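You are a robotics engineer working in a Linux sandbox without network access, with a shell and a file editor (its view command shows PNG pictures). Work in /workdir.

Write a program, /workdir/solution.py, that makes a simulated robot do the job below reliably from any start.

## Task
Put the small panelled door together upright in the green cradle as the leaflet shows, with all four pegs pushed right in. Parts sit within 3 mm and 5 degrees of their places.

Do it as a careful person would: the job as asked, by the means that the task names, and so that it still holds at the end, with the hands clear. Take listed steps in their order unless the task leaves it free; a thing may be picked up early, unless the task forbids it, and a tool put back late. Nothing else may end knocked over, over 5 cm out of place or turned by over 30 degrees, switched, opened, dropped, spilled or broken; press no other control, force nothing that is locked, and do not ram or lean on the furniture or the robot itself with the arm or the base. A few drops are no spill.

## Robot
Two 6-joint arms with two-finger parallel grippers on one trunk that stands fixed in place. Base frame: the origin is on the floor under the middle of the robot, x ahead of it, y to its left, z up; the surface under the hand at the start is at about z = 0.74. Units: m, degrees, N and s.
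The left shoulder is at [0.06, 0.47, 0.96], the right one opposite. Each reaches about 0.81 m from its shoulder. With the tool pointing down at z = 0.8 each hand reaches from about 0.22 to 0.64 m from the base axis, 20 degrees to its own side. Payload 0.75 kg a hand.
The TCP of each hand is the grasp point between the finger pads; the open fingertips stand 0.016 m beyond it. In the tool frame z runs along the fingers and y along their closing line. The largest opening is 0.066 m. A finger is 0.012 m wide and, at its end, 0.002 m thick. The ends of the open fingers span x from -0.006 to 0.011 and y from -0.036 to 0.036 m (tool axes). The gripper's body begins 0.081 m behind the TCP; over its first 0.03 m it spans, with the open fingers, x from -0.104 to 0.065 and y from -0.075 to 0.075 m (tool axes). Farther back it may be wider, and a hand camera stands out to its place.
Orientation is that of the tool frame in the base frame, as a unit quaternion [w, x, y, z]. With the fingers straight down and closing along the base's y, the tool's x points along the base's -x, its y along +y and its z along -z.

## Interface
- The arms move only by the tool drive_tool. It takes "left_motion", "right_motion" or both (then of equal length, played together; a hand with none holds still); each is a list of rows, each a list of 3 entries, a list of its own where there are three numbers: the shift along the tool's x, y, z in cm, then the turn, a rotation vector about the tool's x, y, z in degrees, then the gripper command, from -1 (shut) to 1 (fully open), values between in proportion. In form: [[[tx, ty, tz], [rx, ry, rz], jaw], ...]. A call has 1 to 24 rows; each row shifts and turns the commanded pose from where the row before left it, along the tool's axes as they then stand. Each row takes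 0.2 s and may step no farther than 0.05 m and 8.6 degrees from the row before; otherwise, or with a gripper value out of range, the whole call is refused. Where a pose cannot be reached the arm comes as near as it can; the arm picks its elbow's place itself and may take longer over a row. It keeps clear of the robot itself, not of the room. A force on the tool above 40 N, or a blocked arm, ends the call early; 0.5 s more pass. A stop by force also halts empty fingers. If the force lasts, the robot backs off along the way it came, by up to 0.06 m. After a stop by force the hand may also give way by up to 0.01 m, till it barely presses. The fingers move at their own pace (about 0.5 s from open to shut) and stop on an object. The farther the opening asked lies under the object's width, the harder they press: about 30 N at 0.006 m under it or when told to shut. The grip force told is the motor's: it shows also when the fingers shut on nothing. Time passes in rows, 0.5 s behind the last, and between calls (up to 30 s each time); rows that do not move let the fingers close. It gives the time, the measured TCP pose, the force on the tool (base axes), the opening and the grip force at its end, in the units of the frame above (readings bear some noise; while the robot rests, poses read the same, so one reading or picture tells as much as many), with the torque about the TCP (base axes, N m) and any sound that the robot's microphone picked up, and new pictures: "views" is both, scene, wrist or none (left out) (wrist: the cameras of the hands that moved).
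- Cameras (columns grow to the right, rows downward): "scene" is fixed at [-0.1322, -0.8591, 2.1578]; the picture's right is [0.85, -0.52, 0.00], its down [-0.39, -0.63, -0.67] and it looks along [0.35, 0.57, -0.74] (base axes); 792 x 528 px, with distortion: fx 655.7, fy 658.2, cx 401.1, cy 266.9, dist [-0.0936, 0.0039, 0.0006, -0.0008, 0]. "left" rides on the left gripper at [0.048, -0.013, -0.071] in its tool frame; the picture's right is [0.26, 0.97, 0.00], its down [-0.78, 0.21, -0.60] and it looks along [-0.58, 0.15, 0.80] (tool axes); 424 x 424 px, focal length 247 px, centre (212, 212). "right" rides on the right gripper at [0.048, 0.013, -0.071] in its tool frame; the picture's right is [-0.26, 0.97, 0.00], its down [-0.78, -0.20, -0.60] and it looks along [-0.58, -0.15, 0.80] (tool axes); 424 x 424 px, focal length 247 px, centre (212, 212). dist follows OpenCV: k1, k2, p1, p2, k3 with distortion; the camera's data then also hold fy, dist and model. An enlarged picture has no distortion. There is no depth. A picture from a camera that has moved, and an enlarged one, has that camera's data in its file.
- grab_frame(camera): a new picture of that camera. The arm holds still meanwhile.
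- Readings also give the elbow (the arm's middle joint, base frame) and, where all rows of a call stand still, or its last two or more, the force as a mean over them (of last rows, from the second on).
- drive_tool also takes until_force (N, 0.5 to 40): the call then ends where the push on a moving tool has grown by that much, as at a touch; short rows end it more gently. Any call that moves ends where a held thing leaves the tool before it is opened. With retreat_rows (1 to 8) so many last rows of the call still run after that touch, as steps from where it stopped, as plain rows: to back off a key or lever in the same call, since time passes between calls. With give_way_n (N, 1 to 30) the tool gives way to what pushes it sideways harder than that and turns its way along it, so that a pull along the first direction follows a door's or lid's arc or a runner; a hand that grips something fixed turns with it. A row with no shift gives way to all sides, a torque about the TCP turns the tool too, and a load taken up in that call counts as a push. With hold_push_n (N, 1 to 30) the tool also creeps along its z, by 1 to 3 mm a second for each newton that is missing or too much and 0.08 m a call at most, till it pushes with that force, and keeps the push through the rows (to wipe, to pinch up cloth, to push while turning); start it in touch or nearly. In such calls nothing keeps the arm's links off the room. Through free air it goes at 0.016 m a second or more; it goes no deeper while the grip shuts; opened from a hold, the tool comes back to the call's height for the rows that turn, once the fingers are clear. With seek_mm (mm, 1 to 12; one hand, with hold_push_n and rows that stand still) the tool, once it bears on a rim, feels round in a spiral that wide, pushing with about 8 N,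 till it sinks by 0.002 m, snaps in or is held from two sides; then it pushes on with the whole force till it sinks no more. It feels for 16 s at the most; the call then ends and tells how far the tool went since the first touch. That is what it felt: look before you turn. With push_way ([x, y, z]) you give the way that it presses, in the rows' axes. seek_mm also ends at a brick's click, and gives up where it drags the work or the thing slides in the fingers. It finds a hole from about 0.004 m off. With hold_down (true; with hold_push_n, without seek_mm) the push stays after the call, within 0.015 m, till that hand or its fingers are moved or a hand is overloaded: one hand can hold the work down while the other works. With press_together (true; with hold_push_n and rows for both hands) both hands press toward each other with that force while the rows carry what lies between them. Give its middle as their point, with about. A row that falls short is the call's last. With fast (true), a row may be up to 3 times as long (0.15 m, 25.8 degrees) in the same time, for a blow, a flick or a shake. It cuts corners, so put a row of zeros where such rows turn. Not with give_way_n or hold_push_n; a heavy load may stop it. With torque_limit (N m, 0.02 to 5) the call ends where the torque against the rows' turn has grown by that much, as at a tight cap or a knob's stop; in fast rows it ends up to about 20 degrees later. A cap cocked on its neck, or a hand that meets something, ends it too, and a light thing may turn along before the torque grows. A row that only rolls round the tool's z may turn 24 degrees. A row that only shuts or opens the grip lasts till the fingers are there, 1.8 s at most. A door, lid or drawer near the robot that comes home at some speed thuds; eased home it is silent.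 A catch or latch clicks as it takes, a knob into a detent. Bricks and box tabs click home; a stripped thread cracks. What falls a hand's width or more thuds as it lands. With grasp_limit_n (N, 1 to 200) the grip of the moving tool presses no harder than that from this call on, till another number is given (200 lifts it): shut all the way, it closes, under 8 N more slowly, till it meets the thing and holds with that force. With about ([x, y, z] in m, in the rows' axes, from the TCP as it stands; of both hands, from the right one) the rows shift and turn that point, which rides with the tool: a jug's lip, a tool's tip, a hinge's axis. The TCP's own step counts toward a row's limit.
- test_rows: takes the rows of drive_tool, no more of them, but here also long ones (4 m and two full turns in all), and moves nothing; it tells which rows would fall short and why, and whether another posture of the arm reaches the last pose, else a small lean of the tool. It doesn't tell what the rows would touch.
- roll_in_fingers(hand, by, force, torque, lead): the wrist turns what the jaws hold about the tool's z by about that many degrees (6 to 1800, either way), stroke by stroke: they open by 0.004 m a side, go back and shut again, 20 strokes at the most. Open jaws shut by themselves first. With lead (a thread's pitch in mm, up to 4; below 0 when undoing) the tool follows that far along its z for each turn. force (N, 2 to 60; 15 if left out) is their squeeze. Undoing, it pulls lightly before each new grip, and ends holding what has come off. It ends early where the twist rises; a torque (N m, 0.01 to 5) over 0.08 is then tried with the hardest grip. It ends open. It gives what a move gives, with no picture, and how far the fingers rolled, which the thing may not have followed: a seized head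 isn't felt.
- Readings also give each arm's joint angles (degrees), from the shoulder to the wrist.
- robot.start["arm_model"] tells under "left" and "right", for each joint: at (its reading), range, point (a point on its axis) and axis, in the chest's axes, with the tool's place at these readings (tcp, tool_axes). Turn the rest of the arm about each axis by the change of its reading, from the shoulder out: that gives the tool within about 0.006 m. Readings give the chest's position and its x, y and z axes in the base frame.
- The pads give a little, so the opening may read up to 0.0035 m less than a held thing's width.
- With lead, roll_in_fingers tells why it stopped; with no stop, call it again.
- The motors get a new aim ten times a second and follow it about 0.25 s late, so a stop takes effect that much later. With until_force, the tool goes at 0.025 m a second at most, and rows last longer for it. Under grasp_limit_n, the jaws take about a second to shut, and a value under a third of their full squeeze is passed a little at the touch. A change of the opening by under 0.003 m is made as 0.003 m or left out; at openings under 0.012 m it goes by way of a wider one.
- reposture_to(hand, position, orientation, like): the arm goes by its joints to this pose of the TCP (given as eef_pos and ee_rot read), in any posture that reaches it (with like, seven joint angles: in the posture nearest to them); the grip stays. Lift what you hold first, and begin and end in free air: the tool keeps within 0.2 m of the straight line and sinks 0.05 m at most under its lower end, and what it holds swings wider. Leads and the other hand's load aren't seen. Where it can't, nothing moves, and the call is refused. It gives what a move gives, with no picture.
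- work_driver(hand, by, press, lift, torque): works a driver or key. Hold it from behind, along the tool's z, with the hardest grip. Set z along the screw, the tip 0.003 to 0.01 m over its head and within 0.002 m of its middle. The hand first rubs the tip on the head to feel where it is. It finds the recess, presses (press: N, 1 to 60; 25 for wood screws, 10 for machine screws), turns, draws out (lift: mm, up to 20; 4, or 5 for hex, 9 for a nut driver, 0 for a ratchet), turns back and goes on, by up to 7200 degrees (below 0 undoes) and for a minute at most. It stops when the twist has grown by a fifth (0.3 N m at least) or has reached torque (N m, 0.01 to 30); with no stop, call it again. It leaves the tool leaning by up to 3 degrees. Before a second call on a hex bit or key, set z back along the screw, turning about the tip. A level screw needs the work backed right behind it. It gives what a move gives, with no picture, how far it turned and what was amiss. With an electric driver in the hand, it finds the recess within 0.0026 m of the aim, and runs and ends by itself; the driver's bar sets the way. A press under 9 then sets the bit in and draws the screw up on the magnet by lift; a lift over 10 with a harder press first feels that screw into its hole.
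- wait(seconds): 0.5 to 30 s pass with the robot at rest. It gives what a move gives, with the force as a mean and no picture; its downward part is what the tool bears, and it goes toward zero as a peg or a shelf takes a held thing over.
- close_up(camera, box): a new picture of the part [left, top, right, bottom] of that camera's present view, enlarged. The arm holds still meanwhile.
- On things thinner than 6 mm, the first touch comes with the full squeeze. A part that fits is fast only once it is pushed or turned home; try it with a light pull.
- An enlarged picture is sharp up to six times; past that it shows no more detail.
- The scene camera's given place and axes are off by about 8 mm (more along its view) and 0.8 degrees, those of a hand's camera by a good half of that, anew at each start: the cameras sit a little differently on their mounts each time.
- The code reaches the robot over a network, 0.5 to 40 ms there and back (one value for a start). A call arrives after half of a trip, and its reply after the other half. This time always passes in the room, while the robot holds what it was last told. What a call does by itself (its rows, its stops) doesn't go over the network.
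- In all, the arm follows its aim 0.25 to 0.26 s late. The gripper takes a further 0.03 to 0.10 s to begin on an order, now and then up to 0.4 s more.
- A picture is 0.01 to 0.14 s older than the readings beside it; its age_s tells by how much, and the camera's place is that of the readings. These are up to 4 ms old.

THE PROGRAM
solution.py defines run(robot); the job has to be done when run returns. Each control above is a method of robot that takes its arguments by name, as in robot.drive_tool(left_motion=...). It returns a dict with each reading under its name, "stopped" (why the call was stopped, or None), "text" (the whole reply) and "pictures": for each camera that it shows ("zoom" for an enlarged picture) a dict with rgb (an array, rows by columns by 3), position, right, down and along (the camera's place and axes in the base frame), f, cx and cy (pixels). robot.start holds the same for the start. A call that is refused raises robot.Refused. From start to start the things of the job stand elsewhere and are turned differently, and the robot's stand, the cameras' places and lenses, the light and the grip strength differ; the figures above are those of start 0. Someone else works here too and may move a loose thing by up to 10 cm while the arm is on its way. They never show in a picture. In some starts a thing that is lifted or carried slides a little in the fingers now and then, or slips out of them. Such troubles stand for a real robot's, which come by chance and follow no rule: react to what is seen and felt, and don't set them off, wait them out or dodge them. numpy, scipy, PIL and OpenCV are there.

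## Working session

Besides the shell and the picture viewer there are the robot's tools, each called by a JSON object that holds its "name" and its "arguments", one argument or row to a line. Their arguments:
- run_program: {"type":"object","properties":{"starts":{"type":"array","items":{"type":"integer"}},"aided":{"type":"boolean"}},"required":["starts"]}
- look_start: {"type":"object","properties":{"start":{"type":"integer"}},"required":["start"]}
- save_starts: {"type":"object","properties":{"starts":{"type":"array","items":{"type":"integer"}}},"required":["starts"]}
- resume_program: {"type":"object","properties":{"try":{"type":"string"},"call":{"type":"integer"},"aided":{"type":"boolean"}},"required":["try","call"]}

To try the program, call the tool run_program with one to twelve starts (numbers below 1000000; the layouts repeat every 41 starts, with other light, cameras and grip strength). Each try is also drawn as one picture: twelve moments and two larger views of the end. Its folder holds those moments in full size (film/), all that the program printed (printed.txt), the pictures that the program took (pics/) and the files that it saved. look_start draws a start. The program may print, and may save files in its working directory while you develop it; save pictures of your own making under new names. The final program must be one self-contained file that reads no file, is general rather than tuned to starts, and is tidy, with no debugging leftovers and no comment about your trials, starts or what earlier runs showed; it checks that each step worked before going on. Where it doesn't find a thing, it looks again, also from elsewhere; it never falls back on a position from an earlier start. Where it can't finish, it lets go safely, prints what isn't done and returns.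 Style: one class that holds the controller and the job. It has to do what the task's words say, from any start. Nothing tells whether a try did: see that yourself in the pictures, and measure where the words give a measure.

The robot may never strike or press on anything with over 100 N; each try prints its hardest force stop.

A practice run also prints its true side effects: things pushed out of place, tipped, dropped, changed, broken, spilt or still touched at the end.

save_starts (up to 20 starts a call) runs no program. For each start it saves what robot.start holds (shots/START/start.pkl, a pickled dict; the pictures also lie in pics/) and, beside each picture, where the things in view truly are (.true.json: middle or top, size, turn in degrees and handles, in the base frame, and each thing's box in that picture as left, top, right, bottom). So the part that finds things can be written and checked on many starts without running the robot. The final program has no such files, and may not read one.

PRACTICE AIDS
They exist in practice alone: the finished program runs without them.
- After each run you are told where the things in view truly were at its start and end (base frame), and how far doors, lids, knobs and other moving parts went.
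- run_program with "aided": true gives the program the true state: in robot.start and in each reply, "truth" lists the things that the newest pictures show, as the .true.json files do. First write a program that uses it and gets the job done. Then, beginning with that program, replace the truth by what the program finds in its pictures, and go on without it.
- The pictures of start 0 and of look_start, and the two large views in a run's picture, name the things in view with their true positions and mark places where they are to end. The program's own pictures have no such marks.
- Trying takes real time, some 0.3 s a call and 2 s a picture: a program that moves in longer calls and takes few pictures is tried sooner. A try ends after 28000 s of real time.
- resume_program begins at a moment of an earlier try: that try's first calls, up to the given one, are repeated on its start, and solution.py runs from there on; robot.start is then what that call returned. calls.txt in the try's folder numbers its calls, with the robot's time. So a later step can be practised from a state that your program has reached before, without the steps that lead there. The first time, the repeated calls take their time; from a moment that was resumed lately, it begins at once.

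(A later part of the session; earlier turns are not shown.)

View /workdir/m.png

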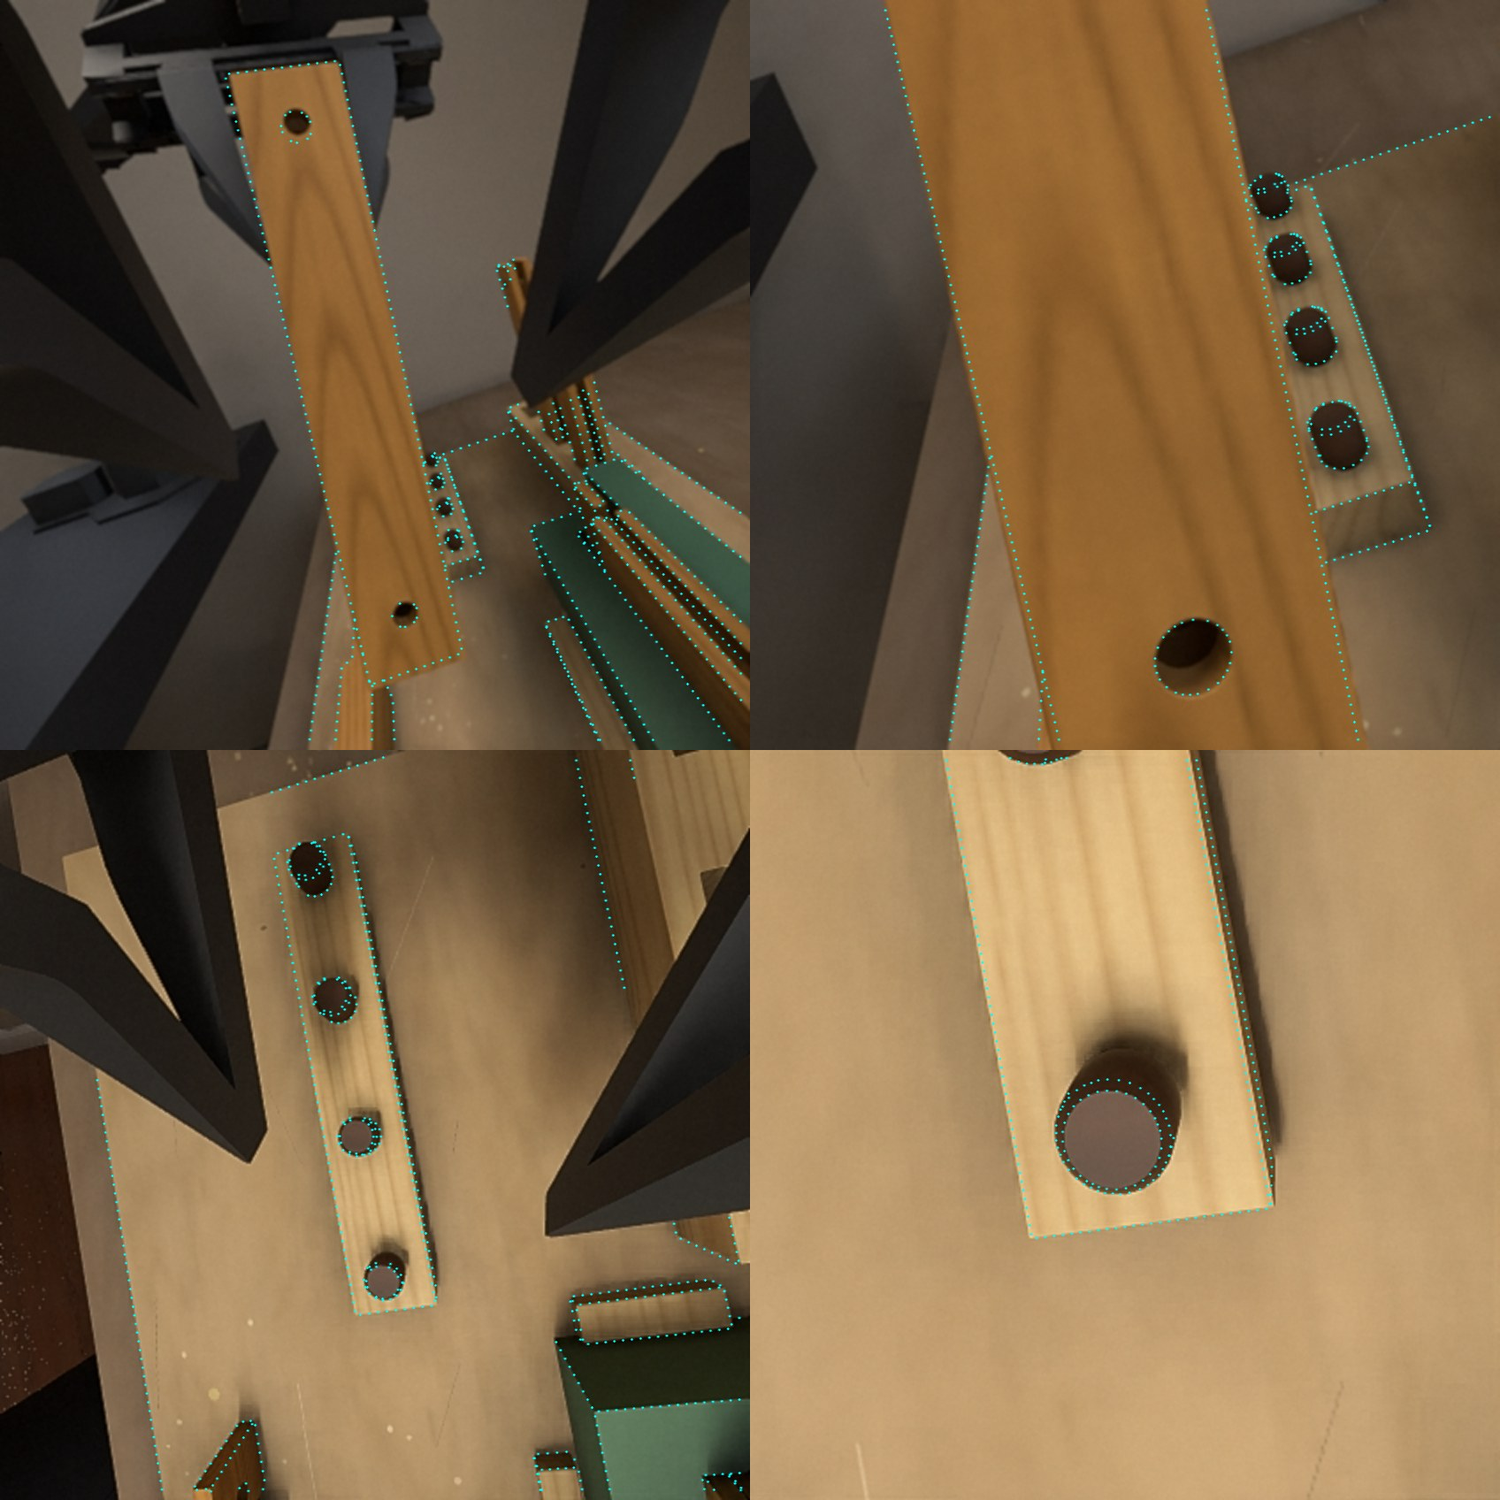

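```bash
cd /workdir/dev; ls; wc -l src/*; cat mk.sh; cat src/a_geo.py src/b_kit.py
```

```text
ba.pk
ba.py
base.py
cal.pk
cal1.py
cal1.txt
cal2.py
cal3.py
e1.py
e2.py
e3.py
e4.py
e5.py
e6.py
fb.py
go.sh
he.pk
kin.py
lib0.py
look.py
m1.txt
m2.txt
mk.sh
model0.py
mont.py
params.pk
scan.py
sol.py
src
src_025
stack.py
sub.py
t1.py
t2.py
t3.py
t_board.py
t_ck.py
t_fit.py
t_fit2.py
t_mock.py
t_off.py
t_peg.py
t_plan.py
t_route.py
t_route2.py
t_slack.py
t_slack2.py
t_slack3.py
tail.py
vis0.py
x1.py
x2.py
x3.py
x4.py
x5.py
x6.py
x7.py
   222 src/a_geo.py
   150 src/b_kit.py
   122 src/c_vis.py
   337 src/d_ctl.py
   327 src/e_see.py
   176 src/f_start.py
   150 src/g_plan.py
   213 src/h_hand.py
   291 src/i_job.py
  1988 total
#!/bin/bash
cd /workdir/dev
cat src/*.py > sol.py
if [ -n "$1" ]; then cat sol.py tail.py $1.py > ../solution.py; else cp sol.py ../solution.py; fi
python3 -c "import ast;ast.parse(open('../solution.py').read())"; wc -l sol.py
"""Puts the panelled door together in its cradle.

Lengths are in mm, joint angles in degrees and twists in mm and radians. Unless a name says
otherwise, a pose is a 4 x 4 matrix in the frame of the kit's board: the origin lies on the board
under the middle of the cradle, x points away from the robot, y to its left and z up.
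"""
import contextlib
import itertools
from types import SimpleNamespace as Bag

import cv2
import numpy as np
from scipy.spatial.transform import Rotation

X, Y, Z = 0, 1, 2
ORIGIN = np.zeros(3)


class Setback(Exception):
    """A step went wrong; the message says how."""


def ensure(condition, trouble):
    if not condition:
        raise Setback(trouble)


# ---------------------------------------------------------------- poses

def pose_of(rotation, position):
    rotation, position = np.asarray(rotation, float), np.asarray(position, float)
    pose = np.zeros(np.broadcast_shapes(rotation.shape[:-2], position.shape[:-1]) + (4, 4))
    pose[..., :3, :3], pose[..., :3, 3], pose[..., 3, 3] = rotation, position, 1
    return pose


def shift(x=0.0, y=0.0, z=0.0):
    return pose_of(np.eye(3), np.stack(np.broadcast_arrays(x, y, z), -1))


def turn(axis, degrees):
    angle = np.radians(degrees)
    pose = np.tile(np.eye(4), np.shape(angle) + (1, 1))
    i, j = (axis + 1) % 3, (axis + 2) % 3
    pose[..., i, i] = pose[..., j, j] = np.cos(angle)
    pose[..., j, i], pose[..., i, j] = np.sin(angle), -np.sin(angle)
    return pose


def inv(pose):
    back = np.swapaxes(pose[..., :3, :3], -1, -2)
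    return pose_of(back, -(back @ pose[..., :3, 3:])[..., 0])


def apply(pose, points):
    """Moves points (..., 3); a stack of poses gives a stack of results."""
    points = np.asarray(points, float)
    moved = points.reshape(-1, 3) @ np.swapaxes(pose[..., :3, :3], -1, -2) + pose[..., None, :3, 3]
    return moved.reshape(pose.shape[:-2] + points.shape)


def motion(twist):
    twist = np.asarray(twist, float)
    rotation = Rotation.from_rotvec(twist[..., 3:].reshape(-1, 3)).as_matrix()
    return pose_of(rotation.reshape(twist.shape[:-1] + (3, 3)), twist[..., :3])


def twist_of(pose):
    vector = Rotation.from_matrix(pose[..., :3, :3].reshape(-1, 3, 3)).as_rotvec()
    return np.concatenate([pose[..., :3, 3], vector.reshape(pose.shape[:-2] + (3,))], -1)


def six(mm, degrees):
    """A twist from lengths and angles, each given as one number or as three."""
    return np.concatenate([np.broadcast_to(mm, 3), np.radians(np.broadcast_to(degrees, 3))])


def adjoint(pose):
    """Carries a twist from the frame of the pose to the frame in which the pose is given."""
    rotation = pose[:3, :3]
    return np.block([[rotation, np.cross(pose[:3, 3], rotation.T).T], [np.zeros((3, 3)), rotation]])


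def norm(vectors):
    return np.linalg.norm(vectors, axis=-1)


def unit(vectors):
    return vectors / (norm(vectors)[..., None] + 1e-12)


def grid(*axes):
    return np.array(list(itertools.product(*axes)), float).T


# ---------------------------------------------------------------- convex blocks of eight corners

def box(x0, x1, y0, y1, z0, z1):
    return grid((x0, x1), (y0, y1), (z0, z1)).T


def face_normals(blocks):
    a, b, c, d = np.array([[0, 1, 3, 2], [4, 5, 7, 6], [0, 1, 5, 4], [2, 3, 7, 6], [0, 2, 6, 4], [1, 3, 7, 5]]).T
    normals = unit(np.cross(blocks[:, c] - blocks[:, a], blocks[:, d] - blocks[:, b]))
    outward = (blocks[:, a] + blocks[:, c]) / 2 - blocks.mean(1, keepdims=True)
    return normals * np.sign((normals * outward).sum(-1, keepdims=True))


def separation(first, second, axes):
    """The distance between paired blocks along the best of their given axes; below 0 they overlap."""
    a, b = (np.ascontiguousarray((blocks @ axes.transpose(0, 2, 1)).transpose(1, 0, 2)) for blocks in (first, second))
    return np.maximum(a.min(0) - b.max(0), b.min(0) - a.max(0)).max(1)


def clearance(moving, fixed, enough):
    """For each set of moving blocks (n, m, 8, 3), the gap to the fixed ones, between 0 and enough."""
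    corners = np.ascontiguousarray(moving.transpose(2, 3, 0, 1))
    low, high = corners.min(0)[..., None], corners.max(0)[..., None]
    rough = np.maximum(low - fixed.max(1).T[:, None, None], fixed.min(1).T[:, None, None] - high).max(0)
    gaps = np.full(len(moving), float(enough))
    n, m, k = np.nonzero(rough < enough)
    order = np.argsort(rough[n, m, k])
    for some in np.array_split(order, len(order) // 1500 + 1):
        some = some[np.maximum(rough[n[some], m[some], k[some]], 0) < gaps[n[some]]]
        first, second = moving[n[some], m[some]], fixed[k[some]]
        gap = separation(first, second, np.concatenate([face_normals(first), face_normals(second)], 1))
        close = gap < gaps[n[some]]
        first, second = first[close], second[close]
        edges = [blocks[:, [1, 3, 5, 7, 2, 4]] - blocks[:, [0, 2, 4, 6, 0, 0]] for blocks in (first, second)]
        crossed = unit(np.cross(edges[0][:, :, None], edges[1][:, None, [0, 4, 5]]).reshape(-1, 18, 3) + 1e-6)
        gap[close] = np.maximum(gap[close], separation(first, second, crossed))
        np.minimum.at(gaps, n[some], np.maximum(gap, 0))
    return gaps


def hidden(eye, points, blocks, grown=-0.03):
    """Tells for each point whether a block stands between it and the eye."""
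    result = np.zeros(len(points), bool)
    rays = (points - eye).astype(np.float32)
    centres = blocks.mean(1) - eye
    radii = norm(blocks - blocks.mean(1, keepdims=True)).max(1) + abs(grown)
    along = unit(rays) @ centres.T
    ray, block = np.nonzero((norm(centres) ** 2 - along ** 2 < radii ** 2) & (along > -radii))
    normals = face_normals(blocks)
    room = ((blocks - eye) @ normals.transpose(0, 2, 1)).max(1) + grown
    slope = np.einsum('nfi,ni->nf', normals[block], rays[ray]) + 1e-9
    reach = room[block] / slope
    enter = np.where(slope < 0, reach, 0).max(1, initial=0)
    leave = np.where(slope > 0, reach, 1).min(1, initial=1)
    result[ray[enter < leave]] = True
    return result


# ---------------------------------------------------------------- the arms

UPPER_ARM, FOREARM, HAND, CRANK = 305.9, 300.0, 199.7, 11.31
JOINT_LOW = np.array([-120, -70, CRANK + 13, -168, 12, -170])
JOINT_HIGH = np.array([120, 67, 150, 168, 116, 170])
JOINT_LEVER = np.array([11.0, 11.0, 8.0, 4.0, 4.0, 2.5])
FULL_OPENING = 66.0
FINGERTIP = np.array([2.5, 0.0, 16.0])


def links(q):
    """The frames after each of the six joints, from the shoulder; the last one is the tool's."""
    q = np.moveaxis(np.asarray(q, float), -1, 0)
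    steps = [turn(Z, q[0]), turn(Y, q[1] + CRANK), shift(z=UPPER_ARM) @ turn(Y, q[2] - CRANK),
             shift(z=FOREARM) @ turn(Z, q[3]), turn(Y, q[4]), turn(Z, q[5]) @ shift(z=HAND)]
    return np.stack(list(itertools.accumulate(steps, np.matmul)), -3)


def forward(q):
    return links(q)[..., 5, :, :]


def inverse(tool):
    """The joint angles for tool poses given from the shoulder; out of reach the elbow is straight."""
    wrist = tool[..., :3, 3] - HAND * tool[..., :3, 2]
    bend = np.arccos(np.clip((norm(wrist) ** 2 - UPPER_ARM ** 2 - FOREARM ** 2) / (2 * UPPER_ARM * FOREARM), -1, 1))
    lean = (np.arctan2(norm(wrist[..., :2]), wrist[..., 2])
            - np.arctan2(FOREARM * np.sin(bend), UPPER_ARM + FOREARM * np.cos(bend)))
    waist = np.arctan2(wrist[..., 1], wrist[..., 0])
    rest = inv(turn(Z, np.degrees(waist)) @ turn(Y, np.degrees(lean + bend))) @ tool
    q = [waist, lean, bend, np.arctan2(rest[..., 1, 2], rest[..., 0, 2]),
         np.arccos(np.clip(rest[..., 2, 2], -1, 1)), np.arctan2(rest[..., 2, 1], -rest[..., 2, 0])]
    return np.degrees(np.stack(q, -1)) + [0, -CRANK, CRANK, 0, 0, 0]


def jacobian(q, point=ORIGIN):
    """The twist of a point of the hand (by default the TCP) per degree of each joint."""
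    frames = links(q)
    axes = np.stack([frames[..., joint, :3, axis] for joint, axis in enumerate((Z, Y, Y, Z, Y, Z))], -2)
    place = apply(frames[..., 5, :, :], point)
    speeds = np.cross(axes, place[..., None, :] - frames[..., :3, 3])
    return np.radians(np.swapaxes(np.concatenate([speeds, axes], -1), -1, -2))


def gravity(q, load=0.0):
    """The torques in N m that the links' weights and a load in kg put on the joints."""
    hand = -9.81e-3 * np.degrees(0.65 * jacobian(q, [-10, 0, -100]) + load * jacobian(q))[..., Z, :]
    upper, fore = np.sin(np.radians(q[..., 1] + CRANK)), np.sin(np.radians(q[..., 1] + q[..., 2]))
    hand[..., 1] += 3.8 * upper + 1.32 * fore
    hand[..., 2] += 1.32 * fore
    return hand


def hand_blocks(side, opening):
    """The hand in its tool frame: the two fingers first, then the body and the camera."""
    finger = np.array([[-26, 3, -50], [-2.5, 0, 16.3], [-15, 30, -50], [-2.5, 2, 16.3],
                       [31, 3, -50], [7.5, 0, 16.3], [21, 30, -50], [7.5, 2, 16.3]]) + [0, opening / 2, 0]
    root, lens = box(-26, 31, opening / 2 - 8, opening / 2 + 30, -72, -50), -13 * side
    return np.array([finger, finger * [1, -1, 1], root, root * [1, -1, 1],
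                     box(-22, 22, -76, 76, -101, -70), box(-34, 34, -76, 76, -102, -88),
                     box(-31, 31, -31, 31, -228, -100), box(-106, -54, -24, 24, -145, -104),
                     box(-56, -28, -22, 22, -139, -118), box(36, 68, lens - 25, lens + 25, -112, -64)])


def camera_mount(side):
    axes = np.array([[0.256 * side, 0.9666, 0], [-0.776, 0.205 * side, -0.5965], [-0.5765, 0.1535 * side, 0.8026]])
    return pose_of(Rotation.from_matrix(axes.T).as_matrix(), [48, -13 * side, -71])


# ---------------------------------------------------------------- the kit

def ring(centre, axis, radius):
    angles = np.linspace(0, 2 * np.pi, 17)
    points = np.tile(np.array(centre, float), (17, 1))
    points[:, (axis + 1) % 3] += radius * np.cos(angles)
    points[:, (axis + 2) % 3] += radius * np.sin(angles)
    return np.stack([points[:-1], points[1:]], 1)


def shape_of(edges, blocks, hull, rods=(), doubt=0.1):
    """Edges to be seen, solid blocks that hide them, a simpler hull to keep clear of, and the edges' doubt."""
    low, high = hull.min((0, 1)), hull.max((0, 1))
    return Bag(edges=np.array(edges), blocks=np.array(blocks), hull=hull, rods=rods, doubt=doubt,
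               middle=(low + high) / 2, size=high - low, axis=np.eye(3)[np.argmax(high - low)])


def joinery(boxes, cuts=(), holes=(), hull=None, doubt=0.06):
    """A shape made of boxes less cuts, with the mouths of its peg holes."""
    boxes, cuts = (np.array(item, float).reshape(-1, 3, 2) for item in (boxes, cuts))
    ticks = [np.unique(np.concatenate([boxes, cuts])[:, axis]) for axis in range(3)]
    middles = np.stack(np.meshgrid(*[(t[1:] + t[:-1]) / 2 for t in ticks], indexing='ij'), -1)[..., None, :]
    in_box, in_cut = (((middles > b[:, :, 0]) & (middles < b[:, :, 1])).all(-1).any(-1) for b in (boxes, cuts))
    solid = in_box & ~in_cut
    edges = [edge for centre in holes for edge in ring(centre, X, HOLE_RADIUS)]
    for axis in range(3):
        i, j = (axis + 1) % 3, (axis + 2) % 3
        cells = np.pad(solid.transpose(i, j, axis), 1).astype(int)
        around = cells[1:, 1:] + cells[1:, :-1] + cells[:-1, 1:] + cells[:-1, :-1]
        for count in (1, 3):
            change = np.diff((around == count).astype(int), axis=2)
            for (a, b, start), (_, _, end) in zip(np.argwhere(change == 1), np.argwhere(change == -1)):
                edge = np.zeros((2, 3))
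                edge[:, i], edge[:, j], edge[:, axis] = ticks[i][a], ticks[j][b], ticks[axis][[start, end]]
                edges.append(edge)
    blocks, uncovered = [], solid.copy()
    for low in np.argwhere(solid):
        if uncovered[tuple(low)]:
            high = low + 1
            for axis in (Z, Y, X):
                while (high[axis] < solid.shape[axis]
                       and solid[tuple(map(slice, low, high + np.eye(3, dtype=int)[axis]))].all()):
                    high[axis] += 1
            uncovered[tuple(map(slice, low, high))] = False
            blocks.append(box(*[ticks[axis][end[axis]] for axis in range(3) for end in (low, high)]))
    hull = np.array([box(*item.ravel()) for item in (boxes if hull is None else np.array(hull))])
    return shape_of(edges, blocks, hull, doubt=doubt)


def turned(rods, rings):
    """A shape turned about z: rods are (from, to, radius) and rings are (height, radius)."""
    cores = np.array([box(-0.9 * r, 0.9 * r, -0.37 * r, 0.37 * r, low, high) for low, high, r in rods])
    return shape_of(np.concatenate([ring((0, 0, z), Z, r) for z, r in rings]),
                    apply(turn(Z, np.arange(0, 180, 45)), cores).reshape(-1, 8, 3),
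                    np.array([box(-r, r, -r, r, low, high) for low, high, r in rods]), rods)


def rail(height, groove):
    return joinery([(-10, 10, -88.6, 88.6, 0, height), (-3.45, 3.45, -125, 125, 0, height)],
                   [(-3.85, 3.85, -98, 98, *groove)],
                   [(x, y, height / 2) for x in (-3.45, 3.45) for y in (-HOLE_Y, HOLE_Y)])


def grips(kind, axis, width, xs, ys, zs):
    """Tool poses in a part's frame with the fingertips at given spots, closing along an axis.

    A grip costs more the less of the pads it uses and the less room it leaves the part to slide down.
    """
    x, y, z, angle, flip = grid(xs, ys, zs, np.arange(0, 360, 7.5), (0, 180))
    across = (turn(Z, 90), np.eye(4), turn(X, 90))[axis]
    tools = shift(x, y, z) @ turn(axis, angle) @ across @ turn(Z, flip) @ shift(*-FINGERTIP)
    hull = SHAPES[kind].hull
    pad = grid(np.arange(-2, 8, 1.5), [width / 2 - 0.3], np.arange(15.5, 5, -1.5)).T
    pad = apply(tools, pad)[:, :, None]
    covered = ((pad > hull.min(1)) & (pad < hull.max(1))).all(-1).any(-1).sum(-1)
    usable = (covered >= 8) & (clearance(apply(tools, hand_blocks(0, width)[2:]), hull, 8) >= 8)
    shallow = np.maximum(0, 1 - (hull[..., Z].max() - z[usable]) / 19.5)
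    return Bag(tools=tools[usable], width=width, costs=12 / covered[usable] + 8 * shallow)


def lying(shape):
    """The pose in which a shape lies along x with its middle at the origin, on its broad side."""
    along = turn(Y, 97 if shape.rods else 90) if shape.axis[Z] else turn(Z, 90) @ turn(Y, 90)
    return along @ shift(*-shape.middle)


HOLE_Y, HOLE_RADIUS = 107.0, 4.85
SHAPES = {
    'board': joinery([(-210, 109.5, -389.5, 389.5, -18, 0), (17, 63, 177, 381, 0, 34.6),
                      (-46, 66, -350, -190, 0, 24.5), (-105.4, -75, 169.4, 351, 0, 15.8),
                      (-49.7, -35.5, -102, 102, 0, 8), (-25, 25, 145.5, 160, 0, 8), (-25, 25, -160, -145.5, 0, 8)],
                     doubt=0.3),
    'cradle': joinery([(-35, 35, -145, 145, 0, 45), (10.45, 35, -145, 145, 0, 75)],
                      [(-10.45, 10.45, -125.5, 125.5, 36, 80)]),
    'bottom rail': rail(44, (35, 45)),
    'top rail': rail(36, (-1, 9)),
    'stile': joinery([(-10, 10, -17.9, 17.9, 0, 209.9)],
                     [(-3.85, 3.85, -20, 20, 173.5, 211), (-3.85, 3.85, -20, 20, -1, 44.5),
                      (-3.85, 3.85, -20, -8.9, -1, 211)], [(x, 0, z) for x in (-10, 10) for z in (22, 192)]),
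    'muntin': joinery([(-10, -3.85, -15, 15, 8.4, 137.4), (3.85, 10, -15, 15, 8.4, 137.4),
                       (-3.5, 3.5, -6, 6, 0, 145.8), (-3.85, 3.85, -6, 6, 8.4, 137.4)],
                      hull=[(-10, 10, -15, 15, 8.4, 137.4), (-3.5, 3.5, -6, 6, 0, 145.8)]),
    'panel': joinery([(-3.2, 3.2, -22.35, 22.35, 0, 145.9)], doubt=0.15),
    'peg': turned([(2, 19, 4), (19, 30, 7)], [(0, 2.4), (19, 7), (30, 7), (31, 6)]),
}
WEIGHTS = {'bottom rail': 0.11, 'top rail': 0.09, 'stile': 0.075, 'muntin': 0.045, 'panel': 0.03, 'peg': 0.002}

# The board's racks, and where parts are first looked for on it.
KIT_PLACES = [('cradle', 0, 0), ('bottom rail', -100, 0), ('top rail', -165, 0), ('stile', 40, 350), ('stile', 40, 275),
              ('muntin', 40, 205), *[('panel', x, y) for x in (-30, 50) for y in (-225, -315)],
              *[('peg', -90, y) for y in (335, 285, 235, 185)]]
SEARCH_SPOTS = np.array([(-90, y, 30) for y in (0, 150, -150, 310, -310)]
                        + [(110, y, 50) for y in (0, 200, -200)] + [(0, y, 30) for y in (460, -460)], float)

# What stands around the board: the table, a wall, the leaflet, and other things at the table's far end.
ROOM = np.array([box(-270, 600, -1500, 700, -200, -19), box(-900, 600, 625, 900, -200, 900),
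                 box(185, 400, -260, 300, -19, 290), box(-270, 600, -1500, -560, -19, 50)])

# How far a part in the door may move when the door is touched, and when it is pushed itself.
PLAY = {'bottom rail': six((0.25, 0.3, 0.03), (0.02, 0.1, 0.08)), 'top rail': six((0.7, 0.7, 0.3), (0.1, 0.3, 0.3)),
        'stile': six((0.25, 0.3, 0.05), (0.25, 0.25, 0.4)), 'muntin': six((0.2, 0.4, 0.05), (0.15, 0.2, 0.5)),
        'panel': six((0.3, 0.5, 0.05), (0.15, 0.2, 0.5)), 'peg': six(0.5, (1, 1, 0))}
UPSET = {'bottom rail': six((1, 1, 4), (1.5, 2, 0.5)), 'top rail': six((2, 2, 4), (1.5, 1, 1)),
         'stile': six((0.5, 1, 2), (2, 1.2, 1)), 'muntin': six((0.5, 4, 1.5), (1.5, 2, 1)),
         'panel': six((1, 5, 2), (2, 2, 3)), 'peg': six((0.7, 0.7, 5), (3, 3, 0))}

# How near to its place a part's middle must be to be home, and to be in its joint at all.
HOME = {'bottom rail': six((2, 2, 1.8), (1, 3, 1)), 'top rail': six((2.5, 2.5, 1.8), (1, 3, 2)),
        'stile': six((2.8, 2.2, 2), (1.5, 2, 3)), 'muntin': six((2.5, 2.3, 2), (2, 3, 4)),
        'panel': six((2.5, 2.3, 2), (2, 3, 4)), 'peg': six((3.5, 3.5, 1.8), (12, 12, 180))}
ENGAGED = {'bottom rail': six((5, 6, 12), (4, 12, 3)), 'top rail': six((5, 6, 14), (5, 8, 3)),
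           'stile': six((6, 8, 30), (5, 5, 5)), 'muntin': six((5, 25, 6), (6, 5, 8)),
           'panel': six((6, 9, 14), (5, 5, 15)), 'peg': six((5, 5, 15), (20, 20, 180))}

ALONG_RAIL = (-45, -30, -15, 0, 15, 30, 45)
GRIPS = {
    'bottom rail': [grips('bottom rail', X, 20, [0], ALONG_RAIL, (12, 24, 36, 39)),
                    grips('bottom rail', Z, 44, (-5, 5), (-30, 0, 30), [22])],
    'top rail': [grips('top rail', X, 20, [0], ALONG_RAIL, (9, 16, 27)),
                 grips('top rail', Z, 36, (-5, 5), (-30, 0, 30), [18])],
    'stile': [grips('stile', X, 20, [0], (-8, 0, 8), range(55, 175, 20)),
              grips('stile', Y, 35.8, (-8, -3, 3, 8), [0], range(55, 175, 20))],
    'muntin': [grips('muntin', X, 20, [0], [0], range(45, 135, 20)),
               grips('muntin', Y, 30, (-8, -3, 3, 8), [0], range(45, 135, 20))],
    'panel': [grips('panel', X, 6.5, [0], (-10, 0, 10), (45, 65, 85, 105, 125, 138)),
              grips('panel', Y, 44.7, (-5, -3, -1, 0, 1, 3, 5), [0], (45, 73, 100, 126, 143, 145))],
    'peg': [grips('peg', Y, 14, (-2, 0, 2), [0], (22.5, 24.5))],
}
```

```bash
cd /workdir/dev; cat src/c_vis.py
```

```text
# ---------------------------------------------------------------- pictures

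WRIST_FOCUS, WRIST_SIZE = 246.9, 424


def view_of(picture):
    """A picture without distortion, its logarithm, and the camera's reported pose in the base frame."""
    rgb, f = picture['rgb'], picture['f']
    centre = np.array([picture['cx'], picture['cy']]) - 0.5
    if picture.get('dist') is not None:
        given, wanted = (np.array([[f, 0, centre[0]], [0, fy, centre[1]], [0, 0, 1]]) for fy in (picture['fy'], f))
        rgb = cv2.undistort(rgb, given, np.array(picture['dist'], float), None, wanted)
    axes = Rotation.from_matrix(np.array([picture['right'], picture['down'], picture['along']]).T).as_matrix()
    return Bag(rgb=rgb, image=cv2.GaussianBlur(np.log(rgb.astype(np.float32) + 20), (0, 0), 0.7), f=f, centre=centre,
               size=np.array(rgb.shape[1::-1]), reported=pose_of(axes, np.array(picture['position']) * 1000),
               maps={}, mask=1, toll=0)


def project(view, points):
    """The pixels of points given in the camera's frame."""
    return view.centre + view.f * points[..., :2] / np.maximum(points[..., 2:], 1e-3)


def image_normals(points, directions):
    along = unit(directions[..., :2] * points[..., 2:] - points[..., :2] * directions[..., 2:])
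    return np.stack([-along[..., 1], along[..., 0]], -1)


def outline(view, shape, pose, step):
    """Points every step pixels along a shape's edges, for its pose in the camera's frame.

    Gives them with their directions in the shape's own frame, and the number of each one's edge.
    """
    edges, eye = [shape.edges], inv(pose)[:3, 3]
    for low, high, radius in shape.rods:
        side = radius * unit(np.array([-eye[1], eye[0], 0]))
        edges.append([[sign * side + [0, 0, z] for z in (low, high)] for sign in (1, -1)])
    edges = np.concatenate(edges)
    seen = apply(pose, edges)
    first, last = np.zeros(len(edges)), np.ones(len(edges))
    for border in ([view.f, 0, view.centre[0] - 3], [-view.f, 0, view.size[0] - 4 - view.centre[0]],
                   [0, view.f, view.centre[1] - 3], [0, -view.f, view.size[1] - 4 - view.centre[1]]):
        a, b = (seen @ border).T
        cross = a / np.where(a == b, 1e-9, a - b)
        first = np.where(a < 0, np.maximum(first, np.where(b < 0, 2, cross)), first)
        last = np.where((b < 0) & (a >= 0), np.minimum(last, cross), last)
    start, end = (seen[:, 0] + t[:, None] * (seen[:, 1] - seen[:, 0]) for t in (first, last))
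    length = norm(project(view, start) - project(view, end)) * (last > first)
    counts = (length / step + np.arange(len(edges)) * 0.618 % 0.9).astype(int)
    number = np.repeat(np.arange(len(edges)), counts)
    share = (np.arange(len(number)) - (np.cumsum(counts) - counts)[number] + 0.5) / counts[number]
    share = share * start[number, 2] / (share * start[number, 2] + (1 - share) * end[number, 2])
    directions = edges[number, 1] - edges[number, 0]
    share = first[number] + share * (last - first)[number]
    return edges[number, 0] + share[:, None] * directions, unit(directions), number


def find_edges(view, pixels, normals, radii):
    """How far along its normal the likeliest edge lies from each pixel, and whether there is one."""
    reach = int(np.ceil(radii.max()))
    steps = np.arange(-reach - 2, reach + 3)
    line = pixels[:, None] + steps[:, None] * normals[:, None]
    colour = 0
    for aside in range(-2, 3):
        spots = (line + aside * normals[:, None, ::-1] * [1, -1]).astype(np.float32)
        colour = colour + cv2.remap(view.image, spots[..., 0], spots[..., 1], cv2.INTER_LINEAR,
                                    borderMode=cv2.BORDER_REPLICATE)
    slope = norm(colour[:, 2:] - colour[:, :-2]) / 10
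    before, here, after, steps = slope[:, :-2], slope[:, 1:-1], slope[:, 2:], steps[2:-2]
    peaks = (here >= before) & (here > after) & (here > 0.02) & (abs(steps) <= radii[:, None] + 0.5)
    merit = peaks * np.sqrt(np.minimum(here, 0.3)) * np.exp(-0.5 * (steps / (0.6 * radii[:, None])) ** 2)
    best = (np.arange(len(merit)), merit.argmax(1))
    between = 0.5 * (before[best] - after[best]) / np.minimum(before[best] - 2 * here[best] + after[best], -1e-9)
    return steps[best[1]] + between, merit[best] > 0


def edge_maps(view, blur):
    """For eight directions, how much more of an edge there is near each pixel than is usual around it.

    Edges count only within the view's mask, and there they must exceed its toll.
    """
    if blur not in view.maps:
        dx, dy = (cv2.Sobel(view.image, cv2.CV_32F, *order) / 8 for order in ((1, 0), (0, 1)))
        slopes = [norm(dx * np.cos(a) + dy * np.sin(a)).astype(np.float32) for a in np.arange(8) * np.pi / 8]
        maps = []
        for k, slope in enumerate(slopes):
            edge = np.clip(slope - slopes[k - 4] - 0.005, 0, 0.06) / 0.06 * view.mask
            edge = cv2.GaussianBlur(cv2.dilate(edge, np.ones((2 * int(blur / 2) + 1,) * 2)), (0, 0), blur * 0.7)
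            maps.append(np.pad(edge - (0.5 * cv2.blur(edge, (31, 31)) + view.toll) * view.mask, 1))
        view.maps[blur] = np.array(maps)
    return view.maps[blur]


def match(view, points, directions, poses, blur):
    """How well edge points fit the picture for each of many poses in the camera's frame."""
    maps, scores = edge_maps(view, blur), []
    points, directions = points.astype(np.float32), directions.astype(np.float32)
    for some in np.array_split(poses.astype(np.float32), 1 + len(poses) * len(points) // 300000):
        axes = some[:, :3, :3].transpose(0, 2, 1)
        seen, ahead = points @ axes + some[:, None, :3, 3], directions @ axes
        along = ahead[..., :2] * seen[..., 2:] - seen[..., :2] * ahead[..., 2:]
        way = np.rint(np.arctan2(along[..., 0], -along[..., 1]) * 8 / np.pi).astype(int) % 8
        pixels = np.clip(project(view, seen) + 1.5, 0, view.size + 1).astype(int)
        scores.append(maps[way, pixels[..., 1], pixels[..., 0]].mean(1))
    return np.concatenate(scores)


def hunt(view, points, directions, place, spread, random, count=3000):
    """The twist, of about the covariance spread, at which place(twists) makes the edge points fit best."""
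    keep = random.permutation(len(points))[:250]
    points, directions, root = points[keep], directions[keep], np.linalg.cholesky(spread)
    draws = random.normal(size=(count, 6)) * random.uniform(0.3, 1.5, (count, 1))
    moved = project(view, apply(place(draws[:100] @ root.T), points)) - project(view, apply(place(np.zeros(6)), points))
    pixels = np.median(norm(moved)) + 0.5
    for blur in [b for b in (8, 4) if b < pixels / 2.5] + [2, 1]:
        scores = match(view, points, directions, place(draws @ root.T), blur) - 0.001 * norm(draws) ** 2
        best = draws[np.argsort(-scores)[:40]]
        scatter = random.normal(size=(40, count // 60, 6)) * min(0.5, 0.8 * blur / pixels)
        draws = np.concatenate([best, (best[:, None] + scatter).reshape(-1, 6)])
    return best[0] @ root.T
```

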